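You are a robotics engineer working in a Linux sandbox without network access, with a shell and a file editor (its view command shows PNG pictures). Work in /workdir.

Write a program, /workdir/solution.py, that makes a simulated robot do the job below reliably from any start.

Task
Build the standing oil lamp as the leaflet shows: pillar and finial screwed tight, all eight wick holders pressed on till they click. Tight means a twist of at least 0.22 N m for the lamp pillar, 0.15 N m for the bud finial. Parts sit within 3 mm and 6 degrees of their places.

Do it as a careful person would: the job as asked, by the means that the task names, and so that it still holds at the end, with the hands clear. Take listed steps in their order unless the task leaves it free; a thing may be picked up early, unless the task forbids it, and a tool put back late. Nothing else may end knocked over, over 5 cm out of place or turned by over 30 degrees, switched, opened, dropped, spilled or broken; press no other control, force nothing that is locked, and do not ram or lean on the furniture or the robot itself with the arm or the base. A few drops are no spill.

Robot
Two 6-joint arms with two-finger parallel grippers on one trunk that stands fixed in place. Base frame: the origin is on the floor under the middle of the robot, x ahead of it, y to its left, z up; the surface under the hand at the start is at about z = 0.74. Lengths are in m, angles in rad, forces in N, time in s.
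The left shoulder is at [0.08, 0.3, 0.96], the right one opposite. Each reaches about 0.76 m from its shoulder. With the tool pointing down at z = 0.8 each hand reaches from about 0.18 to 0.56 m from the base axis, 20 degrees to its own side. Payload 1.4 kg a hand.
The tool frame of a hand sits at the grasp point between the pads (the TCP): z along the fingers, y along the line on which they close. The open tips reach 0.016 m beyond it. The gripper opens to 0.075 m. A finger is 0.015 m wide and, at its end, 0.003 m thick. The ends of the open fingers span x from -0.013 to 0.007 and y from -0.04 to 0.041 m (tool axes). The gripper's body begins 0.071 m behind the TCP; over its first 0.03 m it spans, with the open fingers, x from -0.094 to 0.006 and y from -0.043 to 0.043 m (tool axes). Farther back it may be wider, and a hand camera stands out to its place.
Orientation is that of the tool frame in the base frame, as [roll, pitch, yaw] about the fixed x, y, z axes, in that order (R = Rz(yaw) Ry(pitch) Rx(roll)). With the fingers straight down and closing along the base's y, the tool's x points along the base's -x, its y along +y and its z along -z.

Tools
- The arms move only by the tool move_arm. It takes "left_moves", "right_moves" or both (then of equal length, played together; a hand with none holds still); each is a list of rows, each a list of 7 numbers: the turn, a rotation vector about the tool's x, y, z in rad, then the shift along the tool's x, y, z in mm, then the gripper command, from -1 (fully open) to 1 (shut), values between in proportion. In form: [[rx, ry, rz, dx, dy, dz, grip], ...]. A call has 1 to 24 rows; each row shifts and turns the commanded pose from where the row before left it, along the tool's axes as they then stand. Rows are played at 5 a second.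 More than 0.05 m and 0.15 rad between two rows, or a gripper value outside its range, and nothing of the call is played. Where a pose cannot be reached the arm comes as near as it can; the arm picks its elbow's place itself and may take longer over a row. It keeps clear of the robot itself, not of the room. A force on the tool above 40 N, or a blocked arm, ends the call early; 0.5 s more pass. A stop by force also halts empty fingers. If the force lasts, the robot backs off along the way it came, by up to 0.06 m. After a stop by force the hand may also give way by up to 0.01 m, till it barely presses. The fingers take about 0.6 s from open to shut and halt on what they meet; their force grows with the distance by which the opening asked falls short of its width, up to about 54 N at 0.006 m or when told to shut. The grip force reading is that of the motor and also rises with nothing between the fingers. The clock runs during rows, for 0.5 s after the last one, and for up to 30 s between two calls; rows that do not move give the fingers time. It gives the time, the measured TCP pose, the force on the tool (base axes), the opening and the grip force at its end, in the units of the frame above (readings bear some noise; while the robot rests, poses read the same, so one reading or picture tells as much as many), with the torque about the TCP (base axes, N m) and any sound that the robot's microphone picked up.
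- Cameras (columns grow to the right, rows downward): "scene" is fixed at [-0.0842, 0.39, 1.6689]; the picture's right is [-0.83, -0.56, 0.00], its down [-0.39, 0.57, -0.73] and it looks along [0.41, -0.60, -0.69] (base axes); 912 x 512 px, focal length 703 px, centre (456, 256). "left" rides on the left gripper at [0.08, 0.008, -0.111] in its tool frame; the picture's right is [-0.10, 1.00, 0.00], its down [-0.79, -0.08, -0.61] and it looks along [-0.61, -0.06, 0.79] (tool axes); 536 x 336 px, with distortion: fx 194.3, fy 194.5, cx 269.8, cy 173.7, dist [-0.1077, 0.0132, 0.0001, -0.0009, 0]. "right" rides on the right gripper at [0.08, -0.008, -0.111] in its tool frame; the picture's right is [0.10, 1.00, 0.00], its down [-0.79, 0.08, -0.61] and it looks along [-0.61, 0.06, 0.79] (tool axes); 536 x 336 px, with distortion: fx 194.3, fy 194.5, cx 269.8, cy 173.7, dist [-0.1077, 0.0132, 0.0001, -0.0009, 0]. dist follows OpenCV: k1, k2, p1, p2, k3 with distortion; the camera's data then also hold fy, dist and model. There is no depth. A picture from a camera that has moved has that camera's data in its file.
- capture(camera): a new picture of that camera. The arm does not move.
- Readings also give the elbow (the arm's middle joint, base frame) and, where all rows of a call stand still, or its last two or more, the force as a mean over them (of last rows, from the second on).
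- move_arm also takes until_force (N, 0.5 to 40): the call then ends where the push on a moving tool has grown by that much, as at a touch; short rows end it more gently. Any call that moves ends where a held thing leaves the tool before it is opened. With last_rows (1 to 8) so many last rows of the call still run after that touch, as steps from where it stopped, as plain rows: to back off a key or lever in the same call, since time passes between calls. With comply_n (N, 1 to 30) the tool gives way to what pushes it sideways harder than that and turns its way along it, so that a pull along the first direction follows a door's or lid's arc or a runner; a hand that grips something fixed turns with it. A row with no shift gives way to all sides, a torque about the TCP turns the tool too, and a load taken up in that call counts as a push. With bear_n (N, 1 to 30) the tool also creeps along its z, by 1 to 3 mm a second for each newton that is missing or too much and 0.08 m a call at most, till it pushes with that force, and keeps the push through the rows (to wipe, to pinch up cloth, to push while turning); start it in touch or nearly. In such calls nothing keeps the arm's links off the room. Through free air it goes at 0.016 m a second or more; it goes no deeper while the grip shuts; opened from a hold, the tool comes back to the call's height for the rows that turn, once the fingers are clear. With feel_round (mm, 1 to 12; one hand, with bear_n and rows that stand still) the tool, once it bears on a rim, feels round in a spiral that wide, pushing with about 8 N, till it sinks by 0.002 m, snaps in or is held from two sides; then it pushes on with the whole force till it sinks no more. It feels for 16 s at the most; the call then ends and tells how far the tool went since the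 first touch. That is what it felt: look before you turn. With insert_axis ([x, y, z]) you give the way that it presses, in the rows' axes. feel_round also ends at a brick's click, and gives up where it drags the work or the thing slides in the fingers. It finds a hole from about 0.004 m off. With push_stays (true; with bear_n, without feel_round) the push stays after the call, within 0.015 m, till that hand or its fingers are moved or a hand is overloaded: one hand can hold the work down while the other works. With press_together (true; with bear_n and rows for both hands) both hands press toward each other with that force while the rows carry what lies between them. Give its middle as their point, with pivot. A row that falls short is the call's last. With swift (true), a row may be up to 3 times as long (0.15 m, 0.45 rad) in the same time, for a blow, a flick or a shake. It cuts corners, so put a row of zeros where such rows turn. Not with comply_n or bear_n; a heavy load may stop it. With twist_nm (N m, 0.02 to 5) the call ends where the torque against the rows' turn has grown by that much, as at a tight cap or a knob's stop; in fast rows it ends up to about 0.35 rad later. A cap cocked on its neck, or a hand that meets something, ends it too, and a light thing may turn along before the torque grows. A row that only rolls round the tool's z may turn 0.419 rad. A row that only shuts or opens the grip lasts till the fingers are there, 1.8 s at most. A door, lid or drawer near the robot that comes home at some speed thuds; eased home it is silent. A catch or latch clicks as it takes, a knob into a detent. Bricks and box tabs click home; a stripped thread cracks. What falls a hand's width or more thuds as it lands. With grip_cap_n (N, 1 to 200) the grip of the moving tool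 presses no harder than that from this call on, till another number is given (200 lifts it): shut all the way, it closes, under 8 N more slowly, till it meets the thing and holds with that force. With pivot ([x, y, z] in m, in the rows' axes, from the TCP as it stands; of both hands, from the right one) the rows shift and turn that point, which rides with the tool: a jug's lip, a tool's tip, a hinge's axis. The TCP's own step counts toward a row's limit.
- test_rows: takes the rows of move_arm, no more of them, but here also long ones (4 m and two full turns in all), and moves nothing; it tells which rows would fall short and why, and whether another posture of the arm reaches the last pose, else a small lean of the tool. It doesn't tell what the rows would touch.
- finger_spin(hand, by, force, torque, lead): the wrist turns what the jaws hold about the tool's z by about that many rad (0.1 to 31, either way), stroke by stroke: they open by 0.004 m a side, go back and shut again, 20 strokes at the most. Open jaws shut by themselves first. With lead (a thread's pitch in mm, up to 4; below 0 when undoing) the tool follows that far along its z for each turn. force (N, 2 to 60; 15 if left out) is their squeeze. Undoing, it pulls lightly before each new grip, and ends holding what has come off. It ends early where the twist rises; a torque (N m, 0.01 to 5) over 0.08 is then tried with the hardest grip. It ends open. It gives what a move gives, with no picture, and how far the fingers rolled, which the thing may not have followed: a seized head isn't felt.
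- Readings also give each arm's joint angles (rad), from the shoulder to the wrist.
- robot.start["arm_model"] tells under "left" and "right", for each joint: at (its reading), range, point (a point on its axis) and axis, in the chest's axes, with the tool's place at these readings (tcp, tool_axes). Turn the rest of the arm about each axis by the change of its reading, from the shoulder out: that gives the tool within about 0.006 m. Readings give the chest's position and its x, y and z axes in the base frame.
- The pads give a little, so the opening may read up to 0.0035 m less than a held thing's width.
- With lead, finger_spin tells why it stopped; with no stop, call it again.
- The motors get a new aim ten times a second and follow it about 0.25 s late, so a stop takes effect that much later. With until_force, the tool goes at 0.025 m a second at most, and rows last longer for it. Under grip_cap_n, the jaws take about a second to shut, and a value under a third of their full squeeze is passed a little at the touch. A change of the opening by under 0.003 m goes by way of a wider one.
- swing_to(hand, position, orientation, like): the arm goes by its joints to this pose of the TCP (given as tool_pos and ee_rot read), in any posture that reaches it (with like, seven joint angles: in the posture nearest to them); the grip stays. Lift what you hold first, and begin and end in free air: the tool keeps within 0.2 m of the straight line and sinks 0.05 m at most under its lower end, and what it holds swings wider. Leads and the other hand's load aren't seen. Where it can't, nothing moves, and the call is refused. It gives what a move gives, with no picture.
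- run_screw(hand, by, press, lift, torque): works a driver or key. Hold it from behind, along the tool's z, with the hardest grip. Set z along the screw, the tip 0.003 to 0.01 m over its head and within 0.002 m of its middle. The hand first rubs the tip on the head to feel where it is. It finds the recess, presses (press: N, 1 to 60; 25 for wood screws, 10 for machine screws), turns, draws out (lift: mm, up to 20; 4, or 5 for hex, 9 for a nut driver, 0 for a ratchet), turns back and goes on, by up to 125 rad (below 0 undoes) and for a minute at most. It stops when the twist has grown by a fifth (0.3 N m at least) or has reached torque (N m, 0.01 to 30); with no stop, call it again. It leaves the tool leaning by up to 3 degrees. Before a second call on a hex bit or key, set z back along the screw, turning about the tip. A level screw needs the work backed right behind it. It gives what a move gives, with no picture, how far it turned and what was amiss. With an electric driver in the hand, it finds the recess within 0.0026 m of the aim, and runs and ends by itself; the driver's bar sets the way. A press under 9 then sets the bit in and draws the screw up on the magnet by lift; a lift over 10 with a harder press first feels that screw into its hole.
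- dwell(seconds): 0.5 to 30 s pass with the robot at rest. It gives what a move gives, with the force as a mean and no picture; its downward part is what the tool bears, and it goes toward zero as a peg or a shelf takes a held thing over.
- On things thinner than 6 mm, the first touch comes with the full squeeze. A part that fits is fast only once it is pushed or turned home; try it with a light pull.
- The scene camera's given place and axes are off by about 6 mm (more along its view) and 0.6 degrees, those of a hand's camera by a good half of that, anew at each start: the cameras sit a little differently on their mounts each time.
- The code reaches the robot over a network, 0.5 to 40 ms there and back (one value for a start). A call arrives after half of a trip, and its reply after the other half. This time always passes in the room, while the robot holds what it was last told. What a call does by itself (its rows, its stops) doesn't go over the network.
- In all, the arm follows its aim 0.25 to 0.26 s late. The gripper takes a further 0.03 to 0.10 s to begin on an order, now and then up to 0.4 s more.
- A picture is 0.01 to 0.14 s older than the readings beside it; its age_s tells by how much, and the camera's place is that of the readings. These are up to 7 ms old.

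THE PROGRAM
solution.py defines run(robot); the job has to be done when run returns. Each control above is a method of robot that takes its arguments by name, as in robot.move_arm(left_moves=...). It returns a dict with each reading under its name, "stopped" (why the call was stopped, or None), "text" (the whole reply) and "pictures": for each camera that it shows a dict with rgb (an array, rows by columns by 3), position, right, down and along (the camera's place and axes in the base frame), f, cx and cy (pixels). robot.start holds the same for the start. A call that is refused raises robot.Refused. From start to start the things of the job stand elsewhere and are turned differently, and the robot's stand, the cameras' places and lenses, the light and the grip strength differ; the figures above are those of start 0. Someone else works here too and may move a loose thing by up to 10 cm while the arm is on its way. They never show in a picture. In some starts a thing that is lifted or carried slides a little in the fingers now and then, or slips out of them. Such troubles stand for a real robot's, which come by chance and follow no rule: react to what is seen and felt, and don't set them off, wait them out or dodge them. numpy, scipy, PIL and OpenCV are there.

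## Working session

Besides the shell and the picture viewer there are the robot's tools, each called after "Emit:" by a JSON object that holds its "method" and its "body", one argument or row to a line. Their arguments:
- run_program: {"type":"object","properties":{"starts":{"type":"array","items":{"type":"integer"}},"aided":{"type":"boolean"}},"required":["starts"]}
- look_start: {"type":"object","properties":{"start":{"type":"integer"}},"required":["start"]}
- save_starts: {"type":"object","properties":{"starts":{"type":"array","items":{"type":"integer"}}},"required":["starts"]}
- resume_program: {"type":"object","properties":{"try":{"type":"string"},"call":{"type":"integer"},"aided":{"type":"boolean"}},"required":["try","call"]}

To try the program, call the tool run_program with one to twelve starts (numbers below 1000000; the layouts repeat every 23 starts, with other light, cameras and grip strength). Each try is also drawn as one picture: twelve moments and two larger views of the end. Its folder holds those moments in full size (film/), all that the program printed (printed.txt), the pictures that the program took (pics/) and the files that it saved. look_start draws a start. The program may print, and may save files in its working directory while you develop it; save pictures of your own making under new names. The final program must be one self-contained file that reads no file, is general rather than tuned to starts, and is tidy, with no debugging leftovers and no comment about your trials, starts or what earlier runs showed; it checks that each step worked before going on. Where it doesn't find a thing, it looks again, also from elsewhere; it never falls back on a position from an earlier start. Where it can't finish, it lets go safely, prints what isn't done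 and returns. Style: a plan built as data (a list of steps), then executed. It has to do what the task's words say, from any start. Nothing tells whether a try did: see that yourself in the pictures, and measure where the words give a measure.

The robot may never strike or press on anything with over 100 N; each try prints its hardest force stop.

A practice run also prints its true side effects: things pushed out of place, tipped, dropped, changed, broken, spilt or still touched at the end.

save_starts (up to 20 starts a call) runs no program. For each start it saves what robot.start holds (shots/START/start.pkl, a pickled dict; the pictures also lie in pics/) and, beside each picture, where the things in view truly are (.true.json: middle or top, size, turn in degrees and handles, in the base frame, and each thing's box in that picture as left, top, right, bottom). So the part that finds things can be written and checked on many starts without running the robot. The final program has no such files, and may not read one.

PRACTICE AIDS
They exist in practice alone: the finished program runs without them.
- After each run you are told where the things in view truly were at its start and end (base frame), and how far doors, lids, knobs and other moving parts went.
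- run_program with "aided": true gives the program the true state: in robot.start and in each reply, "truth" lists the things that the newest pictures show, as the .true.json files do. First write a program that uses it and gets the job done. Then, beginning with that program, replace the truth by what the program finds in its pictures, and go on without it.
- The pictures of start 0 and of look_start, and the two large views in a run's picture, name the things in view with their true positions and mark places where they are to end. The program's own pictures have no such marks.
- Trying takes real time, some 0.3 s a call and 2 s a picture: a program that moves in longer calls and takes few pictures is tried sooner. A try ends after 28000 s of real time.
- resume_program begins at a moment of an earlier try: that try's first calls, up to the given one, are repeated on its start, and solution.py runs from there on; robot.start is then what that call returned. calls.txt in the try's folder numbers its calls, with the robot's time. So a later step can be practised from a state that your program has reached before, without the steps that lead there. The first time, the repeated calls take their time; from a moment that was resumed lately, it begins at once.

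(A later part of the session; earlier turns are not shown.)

View /workdir/view/t.png

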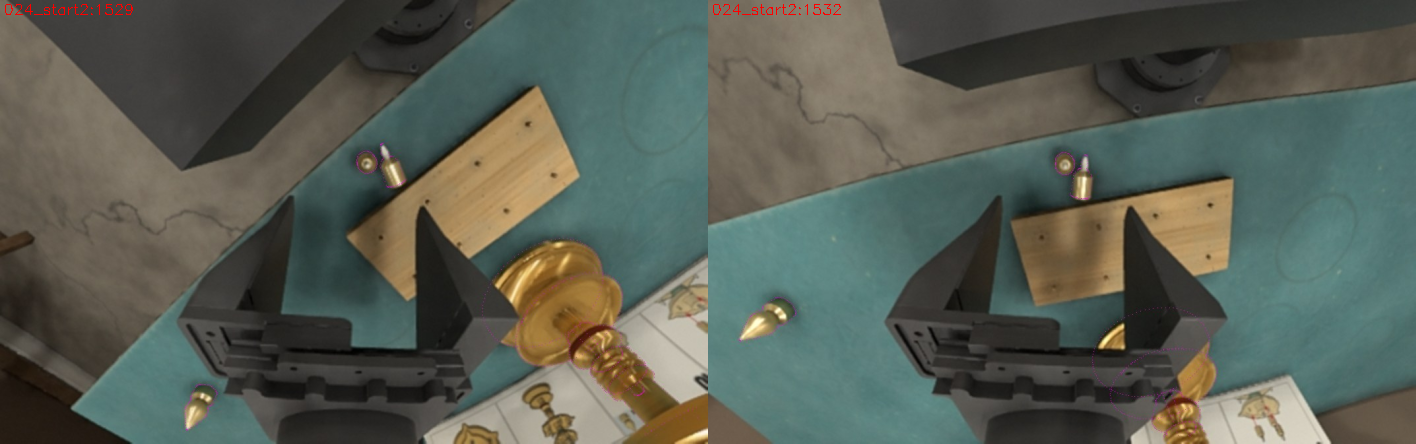

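```bash
cd /workdir; ls; wc -l src/*.py dev/*.py; cat src/a_base.py src/b_shapes.py
```

```text
dev
pics
runs
shots
solution.py
src
src_018
start0
view
   472 src/a_base.py
   159 src/b_shapes.py
    97 src/c_room.py
   185 src/d_hand.py
   126 src/e_bench.py
   181 src/f_find.py
   131 src/g_plan.py
   202 src/h_scene.py
   514 src/i_build.py
    24 dev/cal.py
    28 dev/crop.py
     9 dev/d1.py
    12 dev/d2.py
    19 dev/drift.py
    44 dev/feas.py
    40 dev/fit1.py
     6 dev/four.py
    17 dev/fr1.py
    17 dev/fr2.py
    10 dev/fr3.py
    49 dev/hb.py
    24 dev/held.py
    10 dev/jt.py
    48 dev/kin.py
    17 dev/lay.py
    12 dev/lying.py
    17 dev/lying2.py
    14 dev/lying3.py
     7 dev/mem.py
    12 dev/mkviews.py
    20 dev/ovs.py
    20 dev/pins.py
     7 dev/plot.py
    26 dev/prof.py
    10 dev/prof2.py
    13 dev/prof3.py
    53 dev/prof4.py
    19 dev/rb.py
    16 dev/rel.py
    25 dev/rel2.py
    64 dev/sfm.py
     8 dev/show.py
    21 dev/slides.py
    22 dev/t1.py
    15 dev/t10.py
    15 dev/t11.py
    27 dev/t12.py
     9 dev/t13.py
    20 dev/t14.py
     8 dev/t15.py
    11 dev/t2.py
    30 dev/t3.py
    13 dev/t4.py
    19 dev/t5.py
    13 dev/t6.py
     5 dev/t7.py
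     9 dev/t8.py
     7 dev/t9.py
    15 dev/tab.py
    12 dev/tour.py
   120 dev/tracer.py
    21 dev/trunk.py
     5 dev/wrapper.py
    87 dev/xp.py
  3288 total
import cv2
import numpy as np
from scipy import ndimage
from scipy.spatial.transform import Rotation

MM = 1e-3
DEG = np.pi / 180
TABLE_Z = 0.74
UP = np.array([0.0, 0.0, 1.0])


# ---------------------------------------------------------------- geometry

def rot(vector):
    return cv2.Rodrigues(np.asarray(vector, float))[0]


def rotvec(matrix):
    return Rotation.from_matrix(matrix[:3, :3]).as_rotvec()


def pose(position=(0, 0, 0), axes=np.eye(3)):
    result = np.eye(4)
    result[:3, :3], result[:3, 3] = axes, position
    return result


def pose_from_axes(position, x, y, z):
    u, _, v = np.linalg.svd(np.array([x, y, z], float).T)
    return pose(position, u @ v)


def inverse(frame):
    return pose(-frame[:3, :3].T @ frame[:3, 3], frame[:3, :3].T)


def apply(frame, points):
    return np.asarray(points) @ frame[:3, :3].T + frame[:3, 3]


def apply_each(frames, points):
    return points @ np.swapaxes(frames[..., :3, :3], -1, -2) + frames[..., None, :3, 3]


def shifted(frames, shift):
    result = np.array(frames)
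    result[..., :3, 3] += shift
    return result


def raised(frames, height):
    return shifted(frames, UP * height)


def turn_about(point, vector):
    """The motion that turns space about a line through a point."""
    axes = rot(vector)
    return pose(point - axes @ point, axes)


def between(a, b, share):
    axes = a[:3, :3] @ rot(share * rotvec(inverse(a) @ b))
    return pose(a[:3, 3] + share * (b[:3, 3] - a[:3, 3]), axes)


def unit(vectors):
    return vectors / (np.linalg.norm(vectors, axis=-1, keepdims=True) + 1e-12)


def length(vectors):
    return np.linalg.norm(vectors, axis=-1)


def wrap(angle, period=2 * np.pi):
    return (angle + period / 2) % period - period / 2


def heading(vector):
    return np.arctan2(vector[1], vector[0])


def along(angle):
    return np.array([np.cos(angle), np.sin(angle), 0.0])


def turns(axis, angles):
    """Poses turned about the x, y or z axis (0, 1, 2), one for each angle."""
    angles, a, b = np.asarray(angles, float), (axis + 1) % 3, (axis + 2) % 3
    frames = np.tile(np.eye(4), angles.shape + (1, 1))
    frames[..., a, a] = frames[..., b, b] = np.cos(angles)
    frames[..., b, a], frames[..., a, b] = np.sin(angles), -np.sin(angles)
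    return frames


def tool_turns(yaw, tilt=0.0, roll=0.0):
    """Fingers down with the gripper's body toward yaw, leaning toward yaw by tilt, rolled about the fingers."""
    return turns(2, yaw) @ turns(1, np.pi - np.asarray(tilt)) @ turns(2, roll)


def grid(*ranges):
    """All combinations of the ranges' values, one array for each range."""
    return [values.ravel() for values in np.meshgrid(*ranges, indexing="ij")]


def thin(points, cell):
    return points[np.unique(np.floor(points / cell).astype(int), axis=0, return_index=True)[1]]


def segment_distance(points, a, b):
    share = np.clip(np.sum((points - a) * (b - a), -1) / np.sum((b - a) ** 2, -1), 0, 1)
    return length(points - a - share[..., None] * (b - a))


# ---------------------------------------------------------------- the arm as it really stands

class ArmModel:
    """Kinematics of one arm, and the errors between its readings and its true pose."""

    MOVING = [0, 1, 3, 4, 5, 6]
    UPPER, FORE, WRIST, CRANK, ELBOW_BEND = 0.264, 0.2522, 0.074, 0.02, 0.2402
    HAND = np.array([0.044, 0.0, 0.1663])
    # joint zeros (6), camera turn (3), camera shift (3), sag per N m (joints 2 to 5), play (joints 4 and 5),
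    # the base's lean (2) and shift (3)
    PRIOR = np.r_[np.zeros(12), np.array([0.05, 0.09, 0.25, 0.5, 0.1, 0.08]) * DEG, np.zeros(5)]
    SPREAD = np.r_[[3 * DEG] * 6, [0.35 * DEG] * 3, [4 * MM] * 3, np.array([0.02, 0.04, 0.15, 0.2, 0.05, 0.05]) * DEG,
                   [0.5 * DEG] * 2, 8 * MM, 8 * MM, 4 * MM]
    JITTER = np.array([0.08, 0.04, 0.05, 0.08, 0.12, 0.12]) * DEG

    def __init__(self, start, side):
        model, chest = start["arm_model"][side], np.array(start["chest position"])
        self.side, self.mirror = side, 1 if side == "right" else -1
        self.at = np.array(model["at"])[self.MOVING]
        self.limits = np.array(model["range"])[self.MOVING]
        self.points = np.array(model["point"])[self.MOVING] + chest
        self.axes = unit(np.array(model["axis"])[self.MOVING])
        self.home = pose_from_axes(model["tcp"] + chest, *model["tool_axes"])
        self.base = np.r_[self.points[0, :2], self.points[1, 2]]
        self.mount = inverse(self.read(start)) @ camera_pose(start["pictures"][side])
        self.errors = self.PRIOR.copy()

    def read(self, reply):
        axes = Rotation.from_euler("xyz", reply[self.side + "_ee_rot"]).as_matrix()
        return pose(reply[self.side + "_tool_pos"], axes)

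    def angles(self, reply):
        return np.array(reply[self.side + "_joint angles"])[self.MOVING]

    def chain(self, q):
        """The tool's pose, and a point and the axis of each joint."""
        frame, points, axes = np.eye(4), [], []
        for point, axis, angle in zip(self.points, self.axes, q - self.at):
            points.append(apply(frame, point))
            axes.append(frame[:3, :3] @ axis)
            frame = frame @ turn_about(point, axis * angle)
        return frame @ self.home, np.array(points), np.array(axes)

    def solve(self, tools):
        """Joint angles for tool poses, and whether the arm is long enough for them."""
        tools = np.asarray(tools)
        wrist = tools[..., :3, 3] - tools[..., :3, :3] @ self.HAND - self.base
        bearing = np.arctan2(wrist[..., 1], wrist[..., 0])
        c, s = np.cos(bearing)[..., None], np.sin(bearing)[..., None]
        out = c * tools[..., 0, :3] + s * tools[..., 1, :3]
        side = c * tools[..., 1, :3] - s * tools[..., 0, :3]
        pitch = np.arctan2(out[..., 2], tools[..., 2, 2]) % (2 * np.pi)
        u = length(wrist[..., :2]) - self.CRANK - self.WRIST * np.sin(pitch)
        v = wrist[..., 2] - self.WRIST * np.cos(pitch)
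        stretch = (u * u + v * v - self.UPPER ** 2 - self.FORE ** 2) / (2 * self.UPPER * self.FORE)
        bend = np.arccos(np.clip(stretch, -1, 1))
        shoulder = np.arctan2(u, v) - np.arctan2(self.FORE * np.sin(bend), self.UPPER + self.FORE * np.cos(bend))
        elbow = bend + self.ELBOW_BEND
        q = np.stack([self.mirror * bearing, shoulder, elbow, pitch - shoulder - elbow,
                      np.pi / 2 - self.mirror * np.arcsin(np.clip(side[..., 2], -1, 1)),
                      self.mirror * np.arctan2(side[..., 0], side[..., 1])], -1)
        return q, abs(stretch) < 1

    def postures(self, tools):
        """Joint angles as they would read at true tool poses, and how far they keep from the joints' limits."""
        q, reached = self.solve(inverse(self.stand()) @ tools)
        q = q - self.errors[:6]
        return q, np.where(reached, self.margin(q), -1.0)

    def margin(self, q):
        limits = np.minimum(q - self.limits[:, 0], self.limits[:, 1] - q).min(-1)
        return np.minimum(limits, (q[..., 2] - self.ELBOW_BEND - 2 * DEG) / 2)

    def tools(self, q):
        """True tool poses and skeletons for joint angles as read."""
        tools, skeletons = self.forward(q + self.errors[:6])
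        return self.stand() @ tools, apply(self.stand(), skeletons)

    def forward(self, q):
        """Tool poses for arrays of joint angles, and the arm's skeleton: shoulder, elbow, wrist, the wrist's motor."""
        bearing, shoulder, elbow, wrist, swing, roll = np.moveaxis(np.asarray(q)[..., None], -2, 0)
        out = np.concatenate([np.cos(bearing), self.mirror * np.sin(bearing), 0 * bearing], -1)
        side = np.cross(UP, out)

        def way(pitch):
            return np.sin(pitch) * out + np.cos(pitch) * UP

        pitch = shoulder + elbow + wrist
        first = self.base + self.CRANK * out
        second = first + self.UPPER * way(shoulder)
        third = second + self.FORE * way(shoulder + elbow - self.ELBOW_BEND)
        centre = third + self.WRIST * way(pitch)
        z = np.sin(swing) * way(pitch) + self.mirror * np.cos(swing) * side
        x, y = way(pitch + np.pi / 2), np.cross(z, way(pitch + np.pi / 2))
        x, y = np.cos(roll) * x + self.mirror * np.sin(roll) * y, np.cos(roll) * y - self.mirror * np.sin(roll) * x
        tools = np.zeros(out.shape[:-1] + (4, 4))
        tools[..., :3, :3], tools[..., 3, 3] = np.stack([x, y, z], -1), 1
        tools[..., :3, 3] = centre + tools[..., :3, :3] @ self.HAND
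        return tools, np.stack([first, second, third, centre, centre + 0.06 * way(pitch - np.pi / 2)], -2)

    def error_terms(self, q):
        """How the error figures add up to each joint's error in this posture."""
        tool, points, axes = self.chain(q)
        wrist = apply(tool, -self.HAND)
        masses = [(1.4, (points[1] + points[2]) / 2), (1.0, (points[2] + points[3]) / 2),
                  (0.45, 0.7 * wrist + 0.3 * points[3]), (0.9, wrist + 0.053 * tool[:3, 2])]
        terms = np.zeros((6, len(self.PRIOR)))
        terms[:, :6] = np.eye(6)
        for j in range(1, 5):
            moment = sum(mass * (centre - points[j]) for mass, centre in masses[j - 1:])
            torque = 9.81 * (axes[j, 1] * moment[0] - axes[j, 0] * moment[1])
            terms[j, 11 + j] = torque
            if j >= 3:
                terms[j, 13 + j] = np.tanh(torque / 0.03)
        return terms

    def stand(self):
        return shifted(turn_about(self.base, np.r_[self.errors[18:20], 0]), self.errors[20:23])

    def correction(self, q, slack=0.0):
        """The motion that takes the pose as read to the true pose."""
        true = self.stand() @ self.chain(q + self.error_terms(q) @ self.errors + slack)[0]
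        return true @ inverse(self.chain(q)[0])

    def camera_in_tool(self):
        return self.mount @ pose(self.errors[9:12], rot(self.errors[6:9]))

    def twists(self, q, camera):
        """The camera's twist (turn, then shift at the origin) for each error figure and for each joint."""
        terms = self.error_terms(q)
        _, points, axes = self.chain(q + terms @ self.errors)
        points, axes = apply(self.stand(), points), axes @ self.stand()[:3, :3].T
        joints = np.vstack([axes.T, np.cross(points, axes).T])
        figures = joints @ terms
        figures[:, 6:9] = np.vstack([camera[:3, :3], np.cross(camera[:3, 3], camera[:3, :3].T).T])
        figures[3:, 9:12] = camera[:3, :3]
        figures[:, 18:20] = np.vstack([np.eye(3), np.cross(self.base, np.eye(3)).T])[:, :2]
        figures[3:, 20:23] = np.eye(3)
        return figures, joints


# ---------------------------------------------------------------- pictures

def camera_pose(picture):
    return pose_from_axes(picture["position"], picture["right"], picture["down"], picture["along"])


def blur(image, sigma):
    return cv2.GaussianBlur(image, (0, 0), sigma)


def grown(mask, pixels):
    """A mask widened by so many pixels, or narrowed if that is negative."""
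    disc = cv2.getStructuringElement(cv2.MORPH_ELLIPSE, (2 * abs(pixels) + 1,) * 2)
    return (cv2.dilate if pixels > 0 else cv2.erode)(np.uint8(mask), disc) > 0


def sample(image, pixels, outside=0.0):
    """Bilinear values of an image at an array of pixels."""
    flat = np.asarray(pixels, np.float32).reshape(-1, 2)
    padded = np.zeros((len(flat) // 512 + 1, 512, 2), np.float32)
    padded.reshape(-1, 2)[:len(flat)] = flat
    values = cv2.remap(image, padded, None, cv2.INTER_LINEAR, borderValue=(outside,) * 4)
    return values.reshape(-1, *image.shape[2:])[:len(flat)].reshape(np.shape(pixels)[:-1] + image.shape[2:])


class View:
    """A picture with its camera's pose. Its pixels are sorted into table, warm (brass, wood) and pale (paper)."""

    def __init__(self, picture, arm=None, reply=None):
        self.rgb = np.asarray(picture["rgb"]).astype(np.float32)
        self.focal = np.array([picture["f"], picture.get("fy", picture["f"])])
        self.centre = np.array([picture["cx"], picture["cy"]], float)
        self.dist = np.array(picture.get("dist", np.zeros(5)), float)
        self.given = self.camera = camera_pose(picture)
        self.arm, self.slack = arm, np.zeros(6)
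        if arm:
            self.q, self.gap = arm.angles(reply), reply[arm.side + "_finger_gap"]
            self.place()
        red, green, blue = np.moveaxis(np.log(blur(self.rgb, 0.8) + 6), 2, 0)
        teal = (green - red > 0.15) & (blue - red > 0.1) & (green - blue > -0.12)
        hue, light = np.median([(blue - red)[teal], green[teal]], 1) if teal.sum() > 200 else (0.35, 4.9)
        self.table = (blue - red > 0.45 * hue) & (green - red > 0.12) & (green - blue > -0.12)
        self.warm = (green - blue > 0.2) & ~self.table
        self.pale = (green > light + 0.2) & ~self.warm & ~self.table

    def place(self):
        """Put the camera where the arm's model says that it was."""
        arm = self.arm
        self.tool = arm.correction(self.q, self.slack) @ self.given @ inverse(arm.mount)
        self.camera = self.tool @ arm.camera_in_tool()

    @property
    def eye(self):
        return self.camera[:3, 3]

    def project(self, points):
        local = (points - self.eye) @ self.camera[:3, :3]
        x, y = np.moveaxis(local[..., :2] / np.maximum(local[..., 2:], 1e-4), -1, 0)
        k1, k2, p1, p2, _ = self.dist
        r2 = np.minimum(x * x + y * y, 6.0)
        scale = 1 + r2 * (k1 + k2 * r2)
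        bent = [x * scale + 2 * p1 * x * y + p2 * (r2 + 2 * x * x), y * scale + p1 * (r2 + 2 * y * y) + 2 * p2 * x * y]
        return np.clip(np.stack(bent, -1) * self.focal + self.centre, -9e3, 9e3)

    def region(self, corners):
        """The pixels within a flat polygon in space."""
        rim = np.linspace(corners, np.roll(corners, -1, 0), 60, axis=1).reshape(-1, 3)
< truncated lines 397-449 >
...  window = np.s_[i - edge:i + edge + 1, j - edge:j + edge + 1]
            cross, own, other, area = (cv2.matchTemplate(big, small, cv2.TM_CCORR) for big, small in (
                (b[window], a[patch]), (mask_b[window], a[patch] ** 2),
                (b[window] ** 2, mask_a[patch]), (mask_b[window], mask_a[patch])))
            score = cross / np.sqrt(np.maximum(own * other, 1e-10)) * (area > 0.25 * a[patch].size)
            sure = score * np.sqrt(np.maximum(area, 0) / a[patch].size)
            u, v = np.unravel_index(sure.argmax(), sure.shape)
            if sure[u, v] < 0.33 or not (0 < u < 2 * steps and 0 < v < 2 * steps):
                continue
            fine = [np.clip((low - high) / (2 * min(low + high - 2 * top, -1e-6)), -1, 1)
                    for low, top, high in (score[u - 1:u + 2, v], score[u, v - 1:v + 2])]
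            middle = np.argwhere(mask_a[patch] * mask_b[patch] > 0).mean(0) + (i - half, j - half)
            found.append([*middle, *(middle + (u - steps, v - steps) + fine), sure[u, v]])
        found = np.array(found).reshape(-1, 5)
        return cls.points(found[:, :2]), cls.points(found[:, 2:4]), found[:, 4]

    @staticmethod
    def ground(view, local):
        """Where rays (as points in the camera's frame) meet the table, and how that moves with the camera's twist."""
        rays = local @ view.camera[:3, :3].T
        points = view.eye + rays * ((TABLE_Z - view.eye[2]) / rays[:, 2:])
        slide = np.zeros((len(rays), 2, 3))
        slide[:, 0, 0] = slide[:, 1, 1] = 1
        slide[:, :, 2] = -rays[:, :2] / rays[:, 2:]
        return points[:, :2], np.concatenate([np.cross(points[:, None], slide), slide], 2)

    def calibrate(self, views, reaches=(0.04, 0.025, 0.01, 0.004, 0.003)):
        """Fit the arms' errors so that all views agree on the grain. Returns how many matches agree."""
        for reach in reaches:
            agreeing = self._adjust(views, self._link(views, reach), reach)
        self.total[:], self.weight[:] = 0, 0
        for view in views:
            self.add(self.grain(view))
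        return agreeing

    def _link(self, views, reach):
        grains = [(np.float16(image), weight > 0) for image, weight in map(self.grain, views)]
        seen, links = [mask[::8, ::8] for _, mask in grains], []
        for i, view in enumerate(views):
            shared = [np.sum(seen[i] & seen[j]) for j in range(i)]
            for j in set(np.argsort(shared)[-4:]) | set(range(max(i - 2, 0), i)):
                a, b, sure = self.match(grains[i], grains[j], reach)
                if len(sure) >= 4:
                    links.append((i, j, apply(inverse(view.camera), a), apply(inverse(views[j].camera), b), sure))
        return links

    def _adjust(self, views, links, reach):
        arms = list({view.arm.side: view.arm for view in views}.values())
        count = len(ArmModel.PRIOR)
        spread = np.r_[np.tile(ArmModel.SPREAD, len(arms)), np.tile(ArmModel.JITTER, len(views))]
        agreeing = 0
        for scale in np.geomspace(reach / 2, max(reach / 16, 0.5 * MM), 10):
            twists = np.zeros((len(views), 6, len(spread)))
            for i, view in enumerate(views):
                first, own = count * arms.index(view.arm), count * len(arms) + 6 * i
                twists[i, :, first:first + count], twists[i, :, own:own + 6] = view.arm.twists(view.q, view.camera)
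            offset = np.concatenate([arm.errors - arm.PRIOR for arm in arms] + [view.slack for view in views])
            normal, pull, agreeing = np.diag(spread ** -2), offset / spread ** 2, 0
            for i, j, a, b, sure in links:
                (here, move_a), (there, move_b) = self.ground(views[i], a), self.ground(views[j], b)
                miss = length(here - there)
                weight = np.repeat(sure ** 2 / (1 + (miss / scale) ** 2) ** 2 / (1.5 * scale) ** 2, 2)
                move, both = np.concatenate([move_a, -move_b], 2).reshape(-1, 12), np.vstack([twists[i], twists[j]])
                normal += both.T @ ((move.T * weight) @ move) @ both
                pull += both.T @ ((move.T * weight) @ (here - there).ravel())
                agreeing += np.sum(miss < MM)
            step = -np.linalg.solve(normal, pull)
            for k, arm in enumerate(arms):
                arm.errors = arm.errors + step[count * k:count * (k + 1)]
            for view, change in zip(views, step[count * len(arms):].reshape(-1, 6)):
                view.slack = view.slack + change
                view.place()
        return agreeing

    def add(self, grain):
        self.total += grain[0] * grain[1] ** 2
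        self.weight += grain[1] ** 2

    def register(self, view):
        """Correct a hand camera's pose by the mosaic, and add the picture to it. True if they matched."""
        mosaic = (self.total / (self.weight + 1e-6), self.weight)
        a, b, sure = self.match(self.grain(view), mosaic, 5 * MM)
        local, spread, miss = apply(inverse(view.camera), a), 1.5 * ArmModel.JITTER, np.zeros(0)
        for scale in np.geomspace(3 * MM, 0.5 * MM, 8) if len(sure) >= 6 else ():
            here, move = self.ground(view, local)
            miss = length(here - b[:, :2])
            weight = np.repeat(sure ** 2 / (1 + (miss / scale) ** 2) ** 2 / scale ** 2, 2)
            move = move.reshape(-1, 6) @ view.arm.twists(view.q, view.camera)[1]
            view.slack = view.slack - np.linalg.solve(
                (move.T * weight) @ move + np.diag(spread ** -2),
                (move.T * weight) @ (here - b[:, :2]).ravel() + view.slack / spread ** 2)
            view.place()
        view.matches = int(np.sum(miss < MM))
        if view.matches < 6:
            view.slack = np.zeros(6)
            view.place()
            return False
        self.add(self.grain(view))
        return True
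from a_base import *
from scipy.spatial import ConvexHull


# ---------------------------------------------------------------- the lamp's parts

class Shape:
    """A turned part, given by its profile in mm (radius, height), with beaks drawn out of its rim if it has any."""

    def __init__(self, name, profile, grip, beaks=0, beak=None, pins=(0, 0)):
        self.name, self.beaks = name, beaks
        self.grip_height, self.grip_width = np.array(grip) * MM
        self.profile = np.array(profile, float) * MM
        self.height, self.base_radius = self.profile[:, 1].max(), self.profile[1, 0]
        pieces = [np.linspace(a, b, int(length(b - a) / (3 * MM)) + 1, endpoint=False)
                  for a, b in zip(self.profile, self.profile[1:])]
        radii, heights = np.vstack(pieces + [self.profile[-1:]]).T[:, :, None]
        count = 180 if beaks else 96 if radii.max() > 30 * MM else 48
        angles = np.arange(count) * 2 * np.pi / count
        heights = heights + 0 * angles
        if beaks:
            reach, half_width, rise, power = beak
            point = np.clip(1 - abs(wrap(angles, 2 * np.pi / beaks)) / (half_width * DEG), 0, 1) ** power
            share = np.clip((radii - radii.max()) / (9 * MM) + 1, 0, 1) * point
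            radii, heights = radii + share * reach * MM, heights + share * rise * MM
        self.grid = np.stack([radii * np.cos(angles), radii * np.sin(angles), heights], -1)
        self.radius = float(length(self.grid[..., :2]).max())
        low, high = self.grid[:-1], self.grid[1:]
        self.quads = np.stack([low, np.roll(low, -1, 1), np.roll(high, -1, 1), high], 2)
        self.middles = self.quads.mean(2)
        self.normals = unit(np.cross(self.quads[:, :, 2] - self.quads[:, :, 0],
                                     self.quads[:, :, 3] - self.quads[:, :, 1]))
        self.pins = [(pins[0] * along(2 * np.pi * k / beaks) + pins[1] * UP) * MM for k in range(beaks)]
        pins = [pin + UP * height * MM + along(angle) * 1.8 * MM
                for pin in self.pins for height in (2, 6) for angle in np.arange(4) * np.pi / 2]
        self.cloud = np.vstack([thin(self.grid[:len(pieces[0]) - 1:-1].reshape(-1, 3), 3.5 * MM), *pins])
        self.skin = thin(self.grid.reshape(-1, 3), max(self.radius / 14, 1.2 * MM))
        self.hull = np.array([along(angle) * self.radius + UP * height
                              for angle in np.arange(8) * np.pi / 4 for height in (0, self.height)])

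    def rests(self):
        """The ways in which the part can rest on a level surface, upright first, with its middle over the origin."""
        if self.radius > 0.04:
            return [np.eye(4)]
        (r, z), (last_r, last_z) = self.profile[1:].T, self.profile[:-1].T
        middle = UP * np.average((z + last_z) / 2, weights=(z - last_z) * (r * r + r * last_r + last_r * last_r))
        section = np.vstack([self.profile, self.profile * (-1, 1)])
        hull, found = ConvexHull(section), []
        for ends, (out, up, offset) in zip(section[hull.simplices], hull.equations):
            spots = np.sort((ends - middle[::2]) @ (-up, out))
            if out > -1e-6 and spots[0] < 0.5 * MM and spots[1] > -0.5 * MM and spots[1] - spots[0] > 2.5 * MM:
                frame = turns(1, np.arctan2(out, -up))
                found.append(shifted(frame, -apply(frame, middle) * (1, 1, 0) - UP * offset))
        return sorted(found, key=lambda frame: -frame[2, 2])

    def distance(self, points):
        """Roughly, from points in the part's frame to the cylinder round it."""
        return np.maximum(length(points[..., :2]) - self.radius, abs(points[..., 2] - self.height / 2) - self.height / 2)

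    def outline(self, view, frame):
        """Points of the part (in its own frame) on its outline in a view, and the outward normals in the picture."""
        eye = apply(inverse(frame), view.eye)
        front = np.sum(self.normals * (eye - self.middles), -1) > 0
        k, j = np.nonzero(front[:-1] != front[1:])
        m, n = np.nonzero(front != np.roll(front, -1, 1))
        ends = np.vstack([self.quads[k, j, 2:], self.quads[m, n, 1:3]])
        hidden = np.vstack([self.middles[k + front[k, j], j], self.middles[m, (n + front[m, n]) % front.shape[1]]])
        pixels = view.project(apply(frame, ends))
        middle, run = pixels.mean(1), pixels[:, 1] - pixels[:, 0]
        normals = unit(run[:, ::-1] * (1, -1))
        normals *= np.sign(np.sum(normals * (middle - view.project(apply(frame, hidden))), 1))[:, None]
        keep = view.inside(middle, 5)
        if keep.any():
            corner = middle[keep].min(0) - 4
            mask = self.paint(view, frame, corner, middle[keep].max(0) + 4 - corner, 2, front)
            keep &= sample(mask, (middle + normals - corner) * 2) < 0.5
        return ends.mean(1)[keep], normals[keep], np.minimum(length(run), 2.0)[keep]

    def paint(self, view, frame, corner, size, zoom=1, front=None):
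        """The part's silhouette within a window of the view."""
        if front is None:
            front = np.sum(self.normals * (apply(inverse(frame), view.eye) - self.middles), -1) > 0
        mask = np.zeros(np.ceil(np.asarray(size)[::-1] * zoom).astype(int), np.float32)
        for quad in np.int32((view.project(apply(frame, self.quads[front])) - corner) * zoom * 16):
            cv2.fillConvexPoly(mask, quad, 1.0, shift=4)
        return mask


def dish_profile(rim, rim_height, height):
    """Only a dish's bright lip counts as its outline: the wall below mirrors the table."""
    return [(0, rim_height - 1.6), (rim - 1, rim_height - 1.5), (rim, rim_height - 0.8), (rim - 0.7, rim_height),
            (rim - 9, 3), (12.2, 3), (12.2, height), (0, height)]


FOOT = Shape("foot", [(0, 2), (65.3, 2), (65.3, 7.2), (61.3, 11.6), (56, 14), (42, 21.5), (21.5, 28), (21.5, 32),
                      (3.7, 32), (3.9, 113), (3, 114), (0, 114)], (70, 7.6))
DRIP_PLATE = Shape("drip plate", dish_profile(53.4, 12.1, 24), (15.5, 25.4))
KNOP = Shape("knop", [(0, 0), (12.8, 0), (12.8, 3), (21.5, 14.7), (21.5, 19), (12.8, 27), (12.6, 30), (0, 30)],
             (14, 43))
RING = Shape("ribbed ring", [(0, 0), (14.5, 0), (17.3, 2.7), (17.3, 15), (15, 17.6), (0, 17.6)], (12.5, 34.6))
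PILLAR = Shape("pillar", [(0, 0), (16, 0), (16, 5), (11.8, 9), (11.8, 33), (17.2, 37), (17.2, 40.2), (2.9, 40.2),
                          (3, 127), (2, 128), (0, 128)], (68, 6))
FIVE_DISH = Shape("five-beaked dish", dish_profile(63.4, 12.1, 24), (15.5, 25.4), 5, (13.6, 10.9, 0.85, 1.05), (45, 4))
BALUSTER = Shape("baluster", [(0, 0), (12.4, 0), (12.4, 2), (8.5, 6.4), (15.4, 14.5), (15.4, 17.6), (9.2, 28),
                              (12.4, 30), (12.4, 32), (0, 32)], (14, 31))
THREE_DISH = Shape("three-beaked dish", dish_profile(45.1, 12.4, 22), (15.5, 25.4), 3, (14.1, 15.9, 0.9, 1.35), (26, 4))
FINIAL = Shape("finial", [(0, 0), (13.4, 0), (13.4, 12.5), (7, 15.5), (12, 21), (12.9, 27), (7.1, 38.4), (1, 48),
                          (0, 48)], (25, 26))
HOLDER = Shape("wick holder", [(0, 0), (6.85, 0), (6.85, 16.7), (3.8, 20.2), (1.9, 20.5), (2.8, 24.3), (1.1, 31),
                               (0, 31)], (13, 13.7))
SHAPES = (FOOT, DRIP_PLATE, KNOP, RING, PILLAR, FIVE_DISH, BALUSTER, THREE_DISH, FINIAL, HOLDER)


class Thing:
    """A part and where it is. While it is held, in_hand is its pose in the tool's frame, and rest is how it stood."""

    def __init__(self, shape, frame):
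        self.shape, self.frame, self.in_hand, self.rest = shape, frame, None, None

    @property
    def position(self):
        return self.frame[:3, 3]

    @property
    def middle(self):
        return apply(self.frame, UP * min(self.shape.grip_height, self.shape.height / 2))

    @property
    def points(self):
        return apply(self.frame, self.shape.cloud)

    @property
    def upright(self):
        return self.frame[2, 2] > 0.9

    @property
    def yaw(self):
        return heading(self.frame[:, 0])


def edge_image(view):
    """Colour channels in which the outlines of brass stand out more than its highlights."""
    if not hasattr(view, "edges"):
        red, green, blue = np.moveaxis(np.sqrt(blur(view.rgb, 0.5) + 4), 2, 0)
        view.edges = np.dstack([red - blue, 1.5 * (green - (red + blue) / 2), 0.2 * (red + green + blue) / 3])
    return view.edges


def find_edges(view, pixels, normals, reach):
    """For outline points, how far out along their normals the edge lies (pixels), and how clear it is."""
    steps = np.arange(-reach - 1, reach + 1.01, 0.5)
    strip = sample(edge_image(view), pixels[:, None] + steps[:, None] * normals[:, None])
    slope = length(strip[:, 2:] - strip[:, :-2])
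    left, peak, right = slope[:, :-2], slope[:, 1:-1], slope[:, 2:]
    score = (peak >= left) * (peak > right) * np.minimum(peak, 0.6) * np.exp(-0.7 * (steps[2:-2] / reach) ** 2)
    rows, best = np.arange(len(pixels)), score.argmax(1)
    left, peak, right = left[rows, best], peak[rows, best], right[rows, best]
    offset = steps[2:-2][best] + 0.25 * (left - right) / np.minimum(left + right - 2 * peak, -1e-6)
    return offset, np.clip((peak - 0.06) / 0.25, 0, 1) * (score[rows, best] > 0)
```

```bash
cd /workdir; cat src/c_room.py src/d_hand.py
```

```text
from b_shapes import *


# ---------------------------------------------------------------- the room that an arm takes up

class Solid:
    """Convex blocks, given by their corners in mm, with a table of distances to them."""

    def __init__(self, blocks, cell):
        blocks = [np.array(block, float) * MM for block in blocks]
        self.blocks, self.corners, self.cell = blocks, np.vstack(blocks), cell
        self.low = self.corners.min(0) - 0.045
        self.last = np.int32((self.corners.max(0) + 0.045 - self.low) / cell)
        filled = np.zeros(self.last + 1, bool)
        for block in blocks:
            first, last = (np.int32((end - self.low) / cell) for end in (block.min(0), block.max(0) + 2 * cell))
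            window = tuple(slice(a, b) for a, b in zip(first, last))
            points, planes = np.moveaxis(np.mgrid[window], 0, -1) * cell + self.low, ConvexHull(block).equations
            filled[window] |= np.all([points @ plane[:3] + plane[3] < cell / 3 for plane in planes], 0)
        inner, outer = (np.float32(ndimage.distance_transform_edt(mask)) for mask in (filled, ~filled))
        self.table = (outer - inner) * cell

    def distance(self, points):
        cells = np.clip(np.int32((points - self.low) / self.cell + 0.5), 0, self.last)
        return self.table[cells[..., 0], cells[..., 1], cells[..., 2]]


def slabs(*levels):
    """Corners of a block from its sections (z, x from, x to, y from, y to)."""
    return [(x, y, z) for z, *sides in levels for x in sides[:2] for y in sides[2:]]


FINGER = Solid([slabs((16, -8, 6.5, 0, 3), (0, -20, 6.5, 0, 5), (-20, -35, 6.5, 0, 10)),
                slabs((-20, -35, 6.5, 0, 10), (-38, -55, 6.5, 0, 17)),
                slabs((-38, -55, 6.5, 0, 17), (-52, -94, 6.5, 0, 23), (-64, -94, 6.5, 0, 15))], MM)
PALM = Solid([slabs((-64, -94, 6.5, -43, 43), (-101, -94, 6.5, -43, 43)),
              [(-44 + 31 * np.cos(a), 31 * np.sin(a), z) for a in np.arange(8) * np.pi / 4 for z in (-95, -200)],
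              slabs((-100, -96, -60, -18, 18), (-136, -96, -60, -18, 18)),
              slabs((-125, -44, 90, -16, 16), (-139, -44, 90, -16, 16)),
              [(x, y, z) for x, z in ((95, -113), (113, -133), (93, -149), (76, -129)) for y in (-22, 22)]], 2 * MM)


def hand_corners(gap):
    finger = FINGER.corners + (0, gap / 2, 0)
    return np.vstack([finger, finger * (1, -1, 1), PALM.corners])


def hand_distance(local, gap):
    """Distance from points in the tool frame to the hand."""
    beside = np.stack([local[..., 0], abs(local[..., 1]) - gap / 2, local[..., 2]], -1)
    return np.minimum(FINGER.distance(beside), PALM.distance(local))


TRUNK_MIDDLE, TRUNK_SIZE = np.array([0.0, 0.0, 0.83]), np.array([0.33, 0.9, 0.1])


def trunk_distance(corners):
    return (abs(corners - TRUNK_MIDDLE) - TRUNK_SIZE / 2).max(-1).min(-1)


def behind_trunk(eyes, points):
    return trunk_distance(np.linspace(eyes, points, 24, axis=-2)) < 0.003


def own_clearance(model, q, gap):
    """For arrays of joint angles, how far the hand keeps from the table, the trunk and its own arm.

    The further a place is from the fingertips, the less exactly it is known, and the more room it is given.
    """
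    (tools, skeletons), own = model.tools(q), hand_corners(gap)
    corners = apply_each(tools, own)
    return np.min([(corners[..., 2] - TABLE_Z - 0.03 * length(own)).min(-1) + 0.002,
                   trunk_distance(apply_each(model.forward(q)[0], own)), trunk_distance(corners) + 0.015,
                   segment_distance(corners, skeletons[:, :1], skeletons[:, 1:2]).min(-1) - 0.055,
                   segment_distance(corners, model.base, model.base - 0.1 * UP).min(-1) - 0.09], 0)


def clearance(model, q, gap, points, load=None):
    """For arrays of joint angles, how far the arm, its hand and its load keep from points."""
    tools, skeletons = model.tools(q)
    corners, room = apply_each(tools, hand_corners(gap)), np.full(len(q), 0.04)
    tall = thin(points[points[:, 2] > TABLE_Z + 0.09], 0.012)
    for part in np.array_split(np.arange(len(q)), len(q) // 30 + 1) if len(q) else ():
        def near(cloud, places, reach):
            return np.float32(cloud[np.all((cloud > places.min((0, 1)) - reach) & (cloud < places.max((0, 1)) + reach), 1)])

        frames = np.float32(tools[part])
        local = (near(points, corners[part], 0.12 if load else 0.04) - frames[:, None, :3, 3]) @ frames[:, :3, :3]
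        found = [hand_distance(local, gap) - 0.02 * np.minimum(length(local), 0.2)]
        beside = near(tall, skeletons[part], 0.1)
        for link, radius in enumerate((0.055, 0.06, 0.045, 0.042)):
            found.append(segment_distance(beside, skeletons[part, link, None], skeletons[part, link + 1, None]) - radius)
        if load:
            found.append(load.shape.distance(apply(inverse(load.in_hand), local)))
            found.append(apply_each(tools[part] @ load.in_hand, load.shape.hull)[..., 2] - TABLE_Z)
        room[part] = np.concatenate(found, 1).min(1, initial=0.04)
    return room
from c_room import *


# ---------------------------------------------------------------- moving a hand

class Trouble(Exception):
    """A step did not go as meant."""


class Hand:
    """One arm, moved by true poses of its tool.

    Slack and offset are what the last picture added to the arm's model. The aim runs ahead of the tool by the lead,
    against sag, and the command runs ahead of the aim by each joint's drag, against friction.
    """

    OPEN = 0.075
    # for each joint: how far friction holds it back, and how far it yields to a N m
    LAG = np.array([0.05, 0.15, 0.06, 0.36, 0.3, 0.36]) * DEG
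    YIELD = np.array([0.13, 0.13, 0.15, 1.0, 1.2, 1.2]) * DEG
    TOUCH = 2.5

    def __init__(self, robot, side):
        self.robot, self.side, self.reply = robot, side, robot.start
        self.model = ArmModel(robot.start, side)
        self.command, self.grip = self.model.read(robot.start), -1.0
        self.lead, self.slack, self.offset = np.zeros(6), np.zeros(6), np.eye(4)
        self.aim, self.drag = self.command, np.zeros(6)
        self.load, self.clicked, self.resting = None, False, False

    @property
    def q(self):
        return self.model.solve(self.model.read(self.reply))[0]

    @property
    def tool(self):
        return self.offset @ self.model.correction(self.q, self.slack) @ self.model.read(self.reply)

    @property
    def gap(self):
        return self.reply[self.side + "_finger_gap"]

    @property
    def borne(self):
        return self.reply[self.side + "_wrist_force"][2]

    @property
    def twist(self):
        return self.reply[self.side + "_wrist_torque"][2]

    def as_read(self, tool):
        """The pose that the arm reads when its tool truly stands at this one."""
        q = self.model.postures(tool)[0]
        for _ in range(2):
            read = inverse(self.offset @ self.model.correction(q, self.slack)) @ tool
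            q = self.model.solve(read)[0]
        return read

    def rows_to(self, aim, step=0.04):
        """Rows for a straight line to a pose as read."""
        start, rows = self.aim, []
        change = inverse(start) @ aim
        count = int(max(length(change[:3, 3]) / step, length(rotvec(change)) / 0.12)) + 1
        for k in range(1, count + 1):
            before, self.aim = self.aim, between(start, aim, k / count)
            q = self.model.solve(np.array([before, self.aim]))[0]
            self.drag = np.clip(self.drag + 10 * (q[1] - q[0]), -self.LAG, self.LAG)
            plain, ahead = self.model.forward(np.array([q[1], q[1] + self.drag]))[0]
            command = ahead @ inverse(plain) @ self.aim
            change, self.command = inverse(self.command) @ command, command
            rows.append(np.r_[rotvec(change), change[:3, 3] / MM, self.grip].tolist())
        return rows

    def still(self, count):
        return [[0.0] * 6 + [self.grip]] * count

    def play(self, rows):
        """Play rows. It is trouble if they are cut short, or if the load has left the fingers."""
        for first in range(0, len(rows), 24):
            try:
                self.reply = self.robot.move_arm(**{self.side + "_moves": rows[first:first + 24]})
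                cause = self.reply["stopped"] or next((key for key in self.reply if "out of reach" in key), None)
            except self.robot.Refused as refusal:
                cause = str(refusal)
            self.clicked |= "snap" in str(self.reply.get("heard"))
            if cause:
                self.aim = self.command = self.model.read(self.reply)
                self.lead[:] = self.drag[:] = 0
            if self.load and self.gap < 0.5 * self.load.shape.grip_width:
                name, self.load = self.load.shape.name, None
                raise Trouble(f"the {name} slipped out of the fingers")
            if cause:
                raise Trouble(cause)

    def go(self, *tools, leads=None):
        """Go through true poses, in straight lines, with the present lead or with one for each pose."""
        rows = []
        for tool, lead in zip(tools, leads or [self.lead] * len(tools)):
            read, self.lead = self.as_read(tool), lead.copy()
            rows += self.rows_to(pose(read[:3, 3] + lead[3:], rot(lead[:3]) @ read[:3, :3]), 0.012)
        self.play(rows and rows + self.still(1))

    def travel(self, space, tool):
        """Go to a true pose: straight out into free air, round what is in the way, and straight in."""
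        leaving, entering = space.way_out(self.tool), space.way_out(tool)[::-1]
        way = space.route(*self.model.postures(np.array([leaving[-1], entering[0]]))[0])
        if way is None:
            raise Trouble("no free way")
        self.go(*leaving[1:])
        self.lead, self.slack, self.offset, rows = np.zeros(6), np.zeros(6), np.eye(4), []
        for first, last, room in zip(way[0], way[0][1:], way[1]):
            for q in space.line(first, last, float(np.clip(2 * room, 0.015, 0.06)))[1:]:
                rows += self.rows_to(self.model.forward(q)[0])
            rows += self.still(1)
        self.play(rows)
        if len(entering) > 1:
            self.settle(entering[0], 2 * MM)
            self.go(*entering[1:])

    def miss(self, tool):
        now = self.tool
        return np.r_[rotvec(tool @ inverse(now)), tool[:3, 3] - now[:3, 3]]

    def above(self, tool):
        return self.tool[2, 3] - tool[2, 3]

    def learn(self, tool):
        """Lead the aim by what the soft joints fall short of this pose."""
        miss = self.miss(tool)
        self.lead += 0.6 * np.r_[miss[:3] * (abs(miss[:3]) > 0.6 * DEG), miss[3:]]
        self.lead = np.clip(self.lead, *np.outer((-1, 1), np.repeat((4 * DEG, 0.02), 3)))

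    def settle(self, tool, tolerance=0.8 * MM):
        for _ in range(5):
            self.go(tool)
            miss = self.miss(tool)
            if length(miss[3:] * (1, 1, 0.5)) < tolerance and length(miss[:3]) < 1.2 * DEG:
                break
            self.learn(tool)

    def press(self, force, shift=0.0):
        """From where the hand stands, push straight down with a force, and rub sideways by a shift."""
        q = self.q
        tool, points, axes = self.model.chain(q)
        torques = -force * np.cross(axes, tool[:3, 3] - points)[:, 2]
        self.play(self.rows_to(shifted(self.model.forward(q + self.YIELD * torques)[0], shift), 4 * MM) + self.still(1))

    def lower(self, tool, free, spots=(), beyond=0.0):
        """Go straight down to a pose, or a little beyond it, till something bears the hand or a click is heard.

        Heights count from the pose. Under the height free, what is held may be guided by a rod; near the heights
        in spots a touch is likely. Returns the height at which the hand ends.
        """
        height, forces, self.clicked, self.resting = self.above(tool), [], False, False
        for _ in range(80):
            if height <= -beyond or self.clicked or self.resting:
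                break
            nearest = min((abs(height - spot) for spot in spots), default=1.0)
            height = max(height - np.clip(0.5 * nearest - MM, 1.5 * MM, 5 * MM), -beyond)
            self.go(raised(tool, height))
            forces.append(self.borne)
            idle = np.median(forces[:3])
            if self.borne > idle + self.TOUCH or self.above(tool) > height + 6 * MM:
                self.press(idle + 2 * self.TOUCH)
                height, self.resting = self.above(tool), self.borne > idle + self.TOUCH
            elif height >= free:
                self.learn(raised(tool, height))
        return self.above(tool)

    def relax(self):
        """Stop pushing on what the hand touches."""
        self.go(self.tool)

    def open_to(self, gap):
        grip, self.load = float(np.clip(1 - 2 * gap / self.OPEN, -1, 1)), None
        if grip != self.grip:
            self.grip = grip
            self.play(self.still(2))

    def shut(self):
        self.grip = 1.0
        self.play(self.still(3))

    def picture(self):
        return View(self.robot.capture(camera=self.side)["pictures"][self.side], self.model, self.reply)
```

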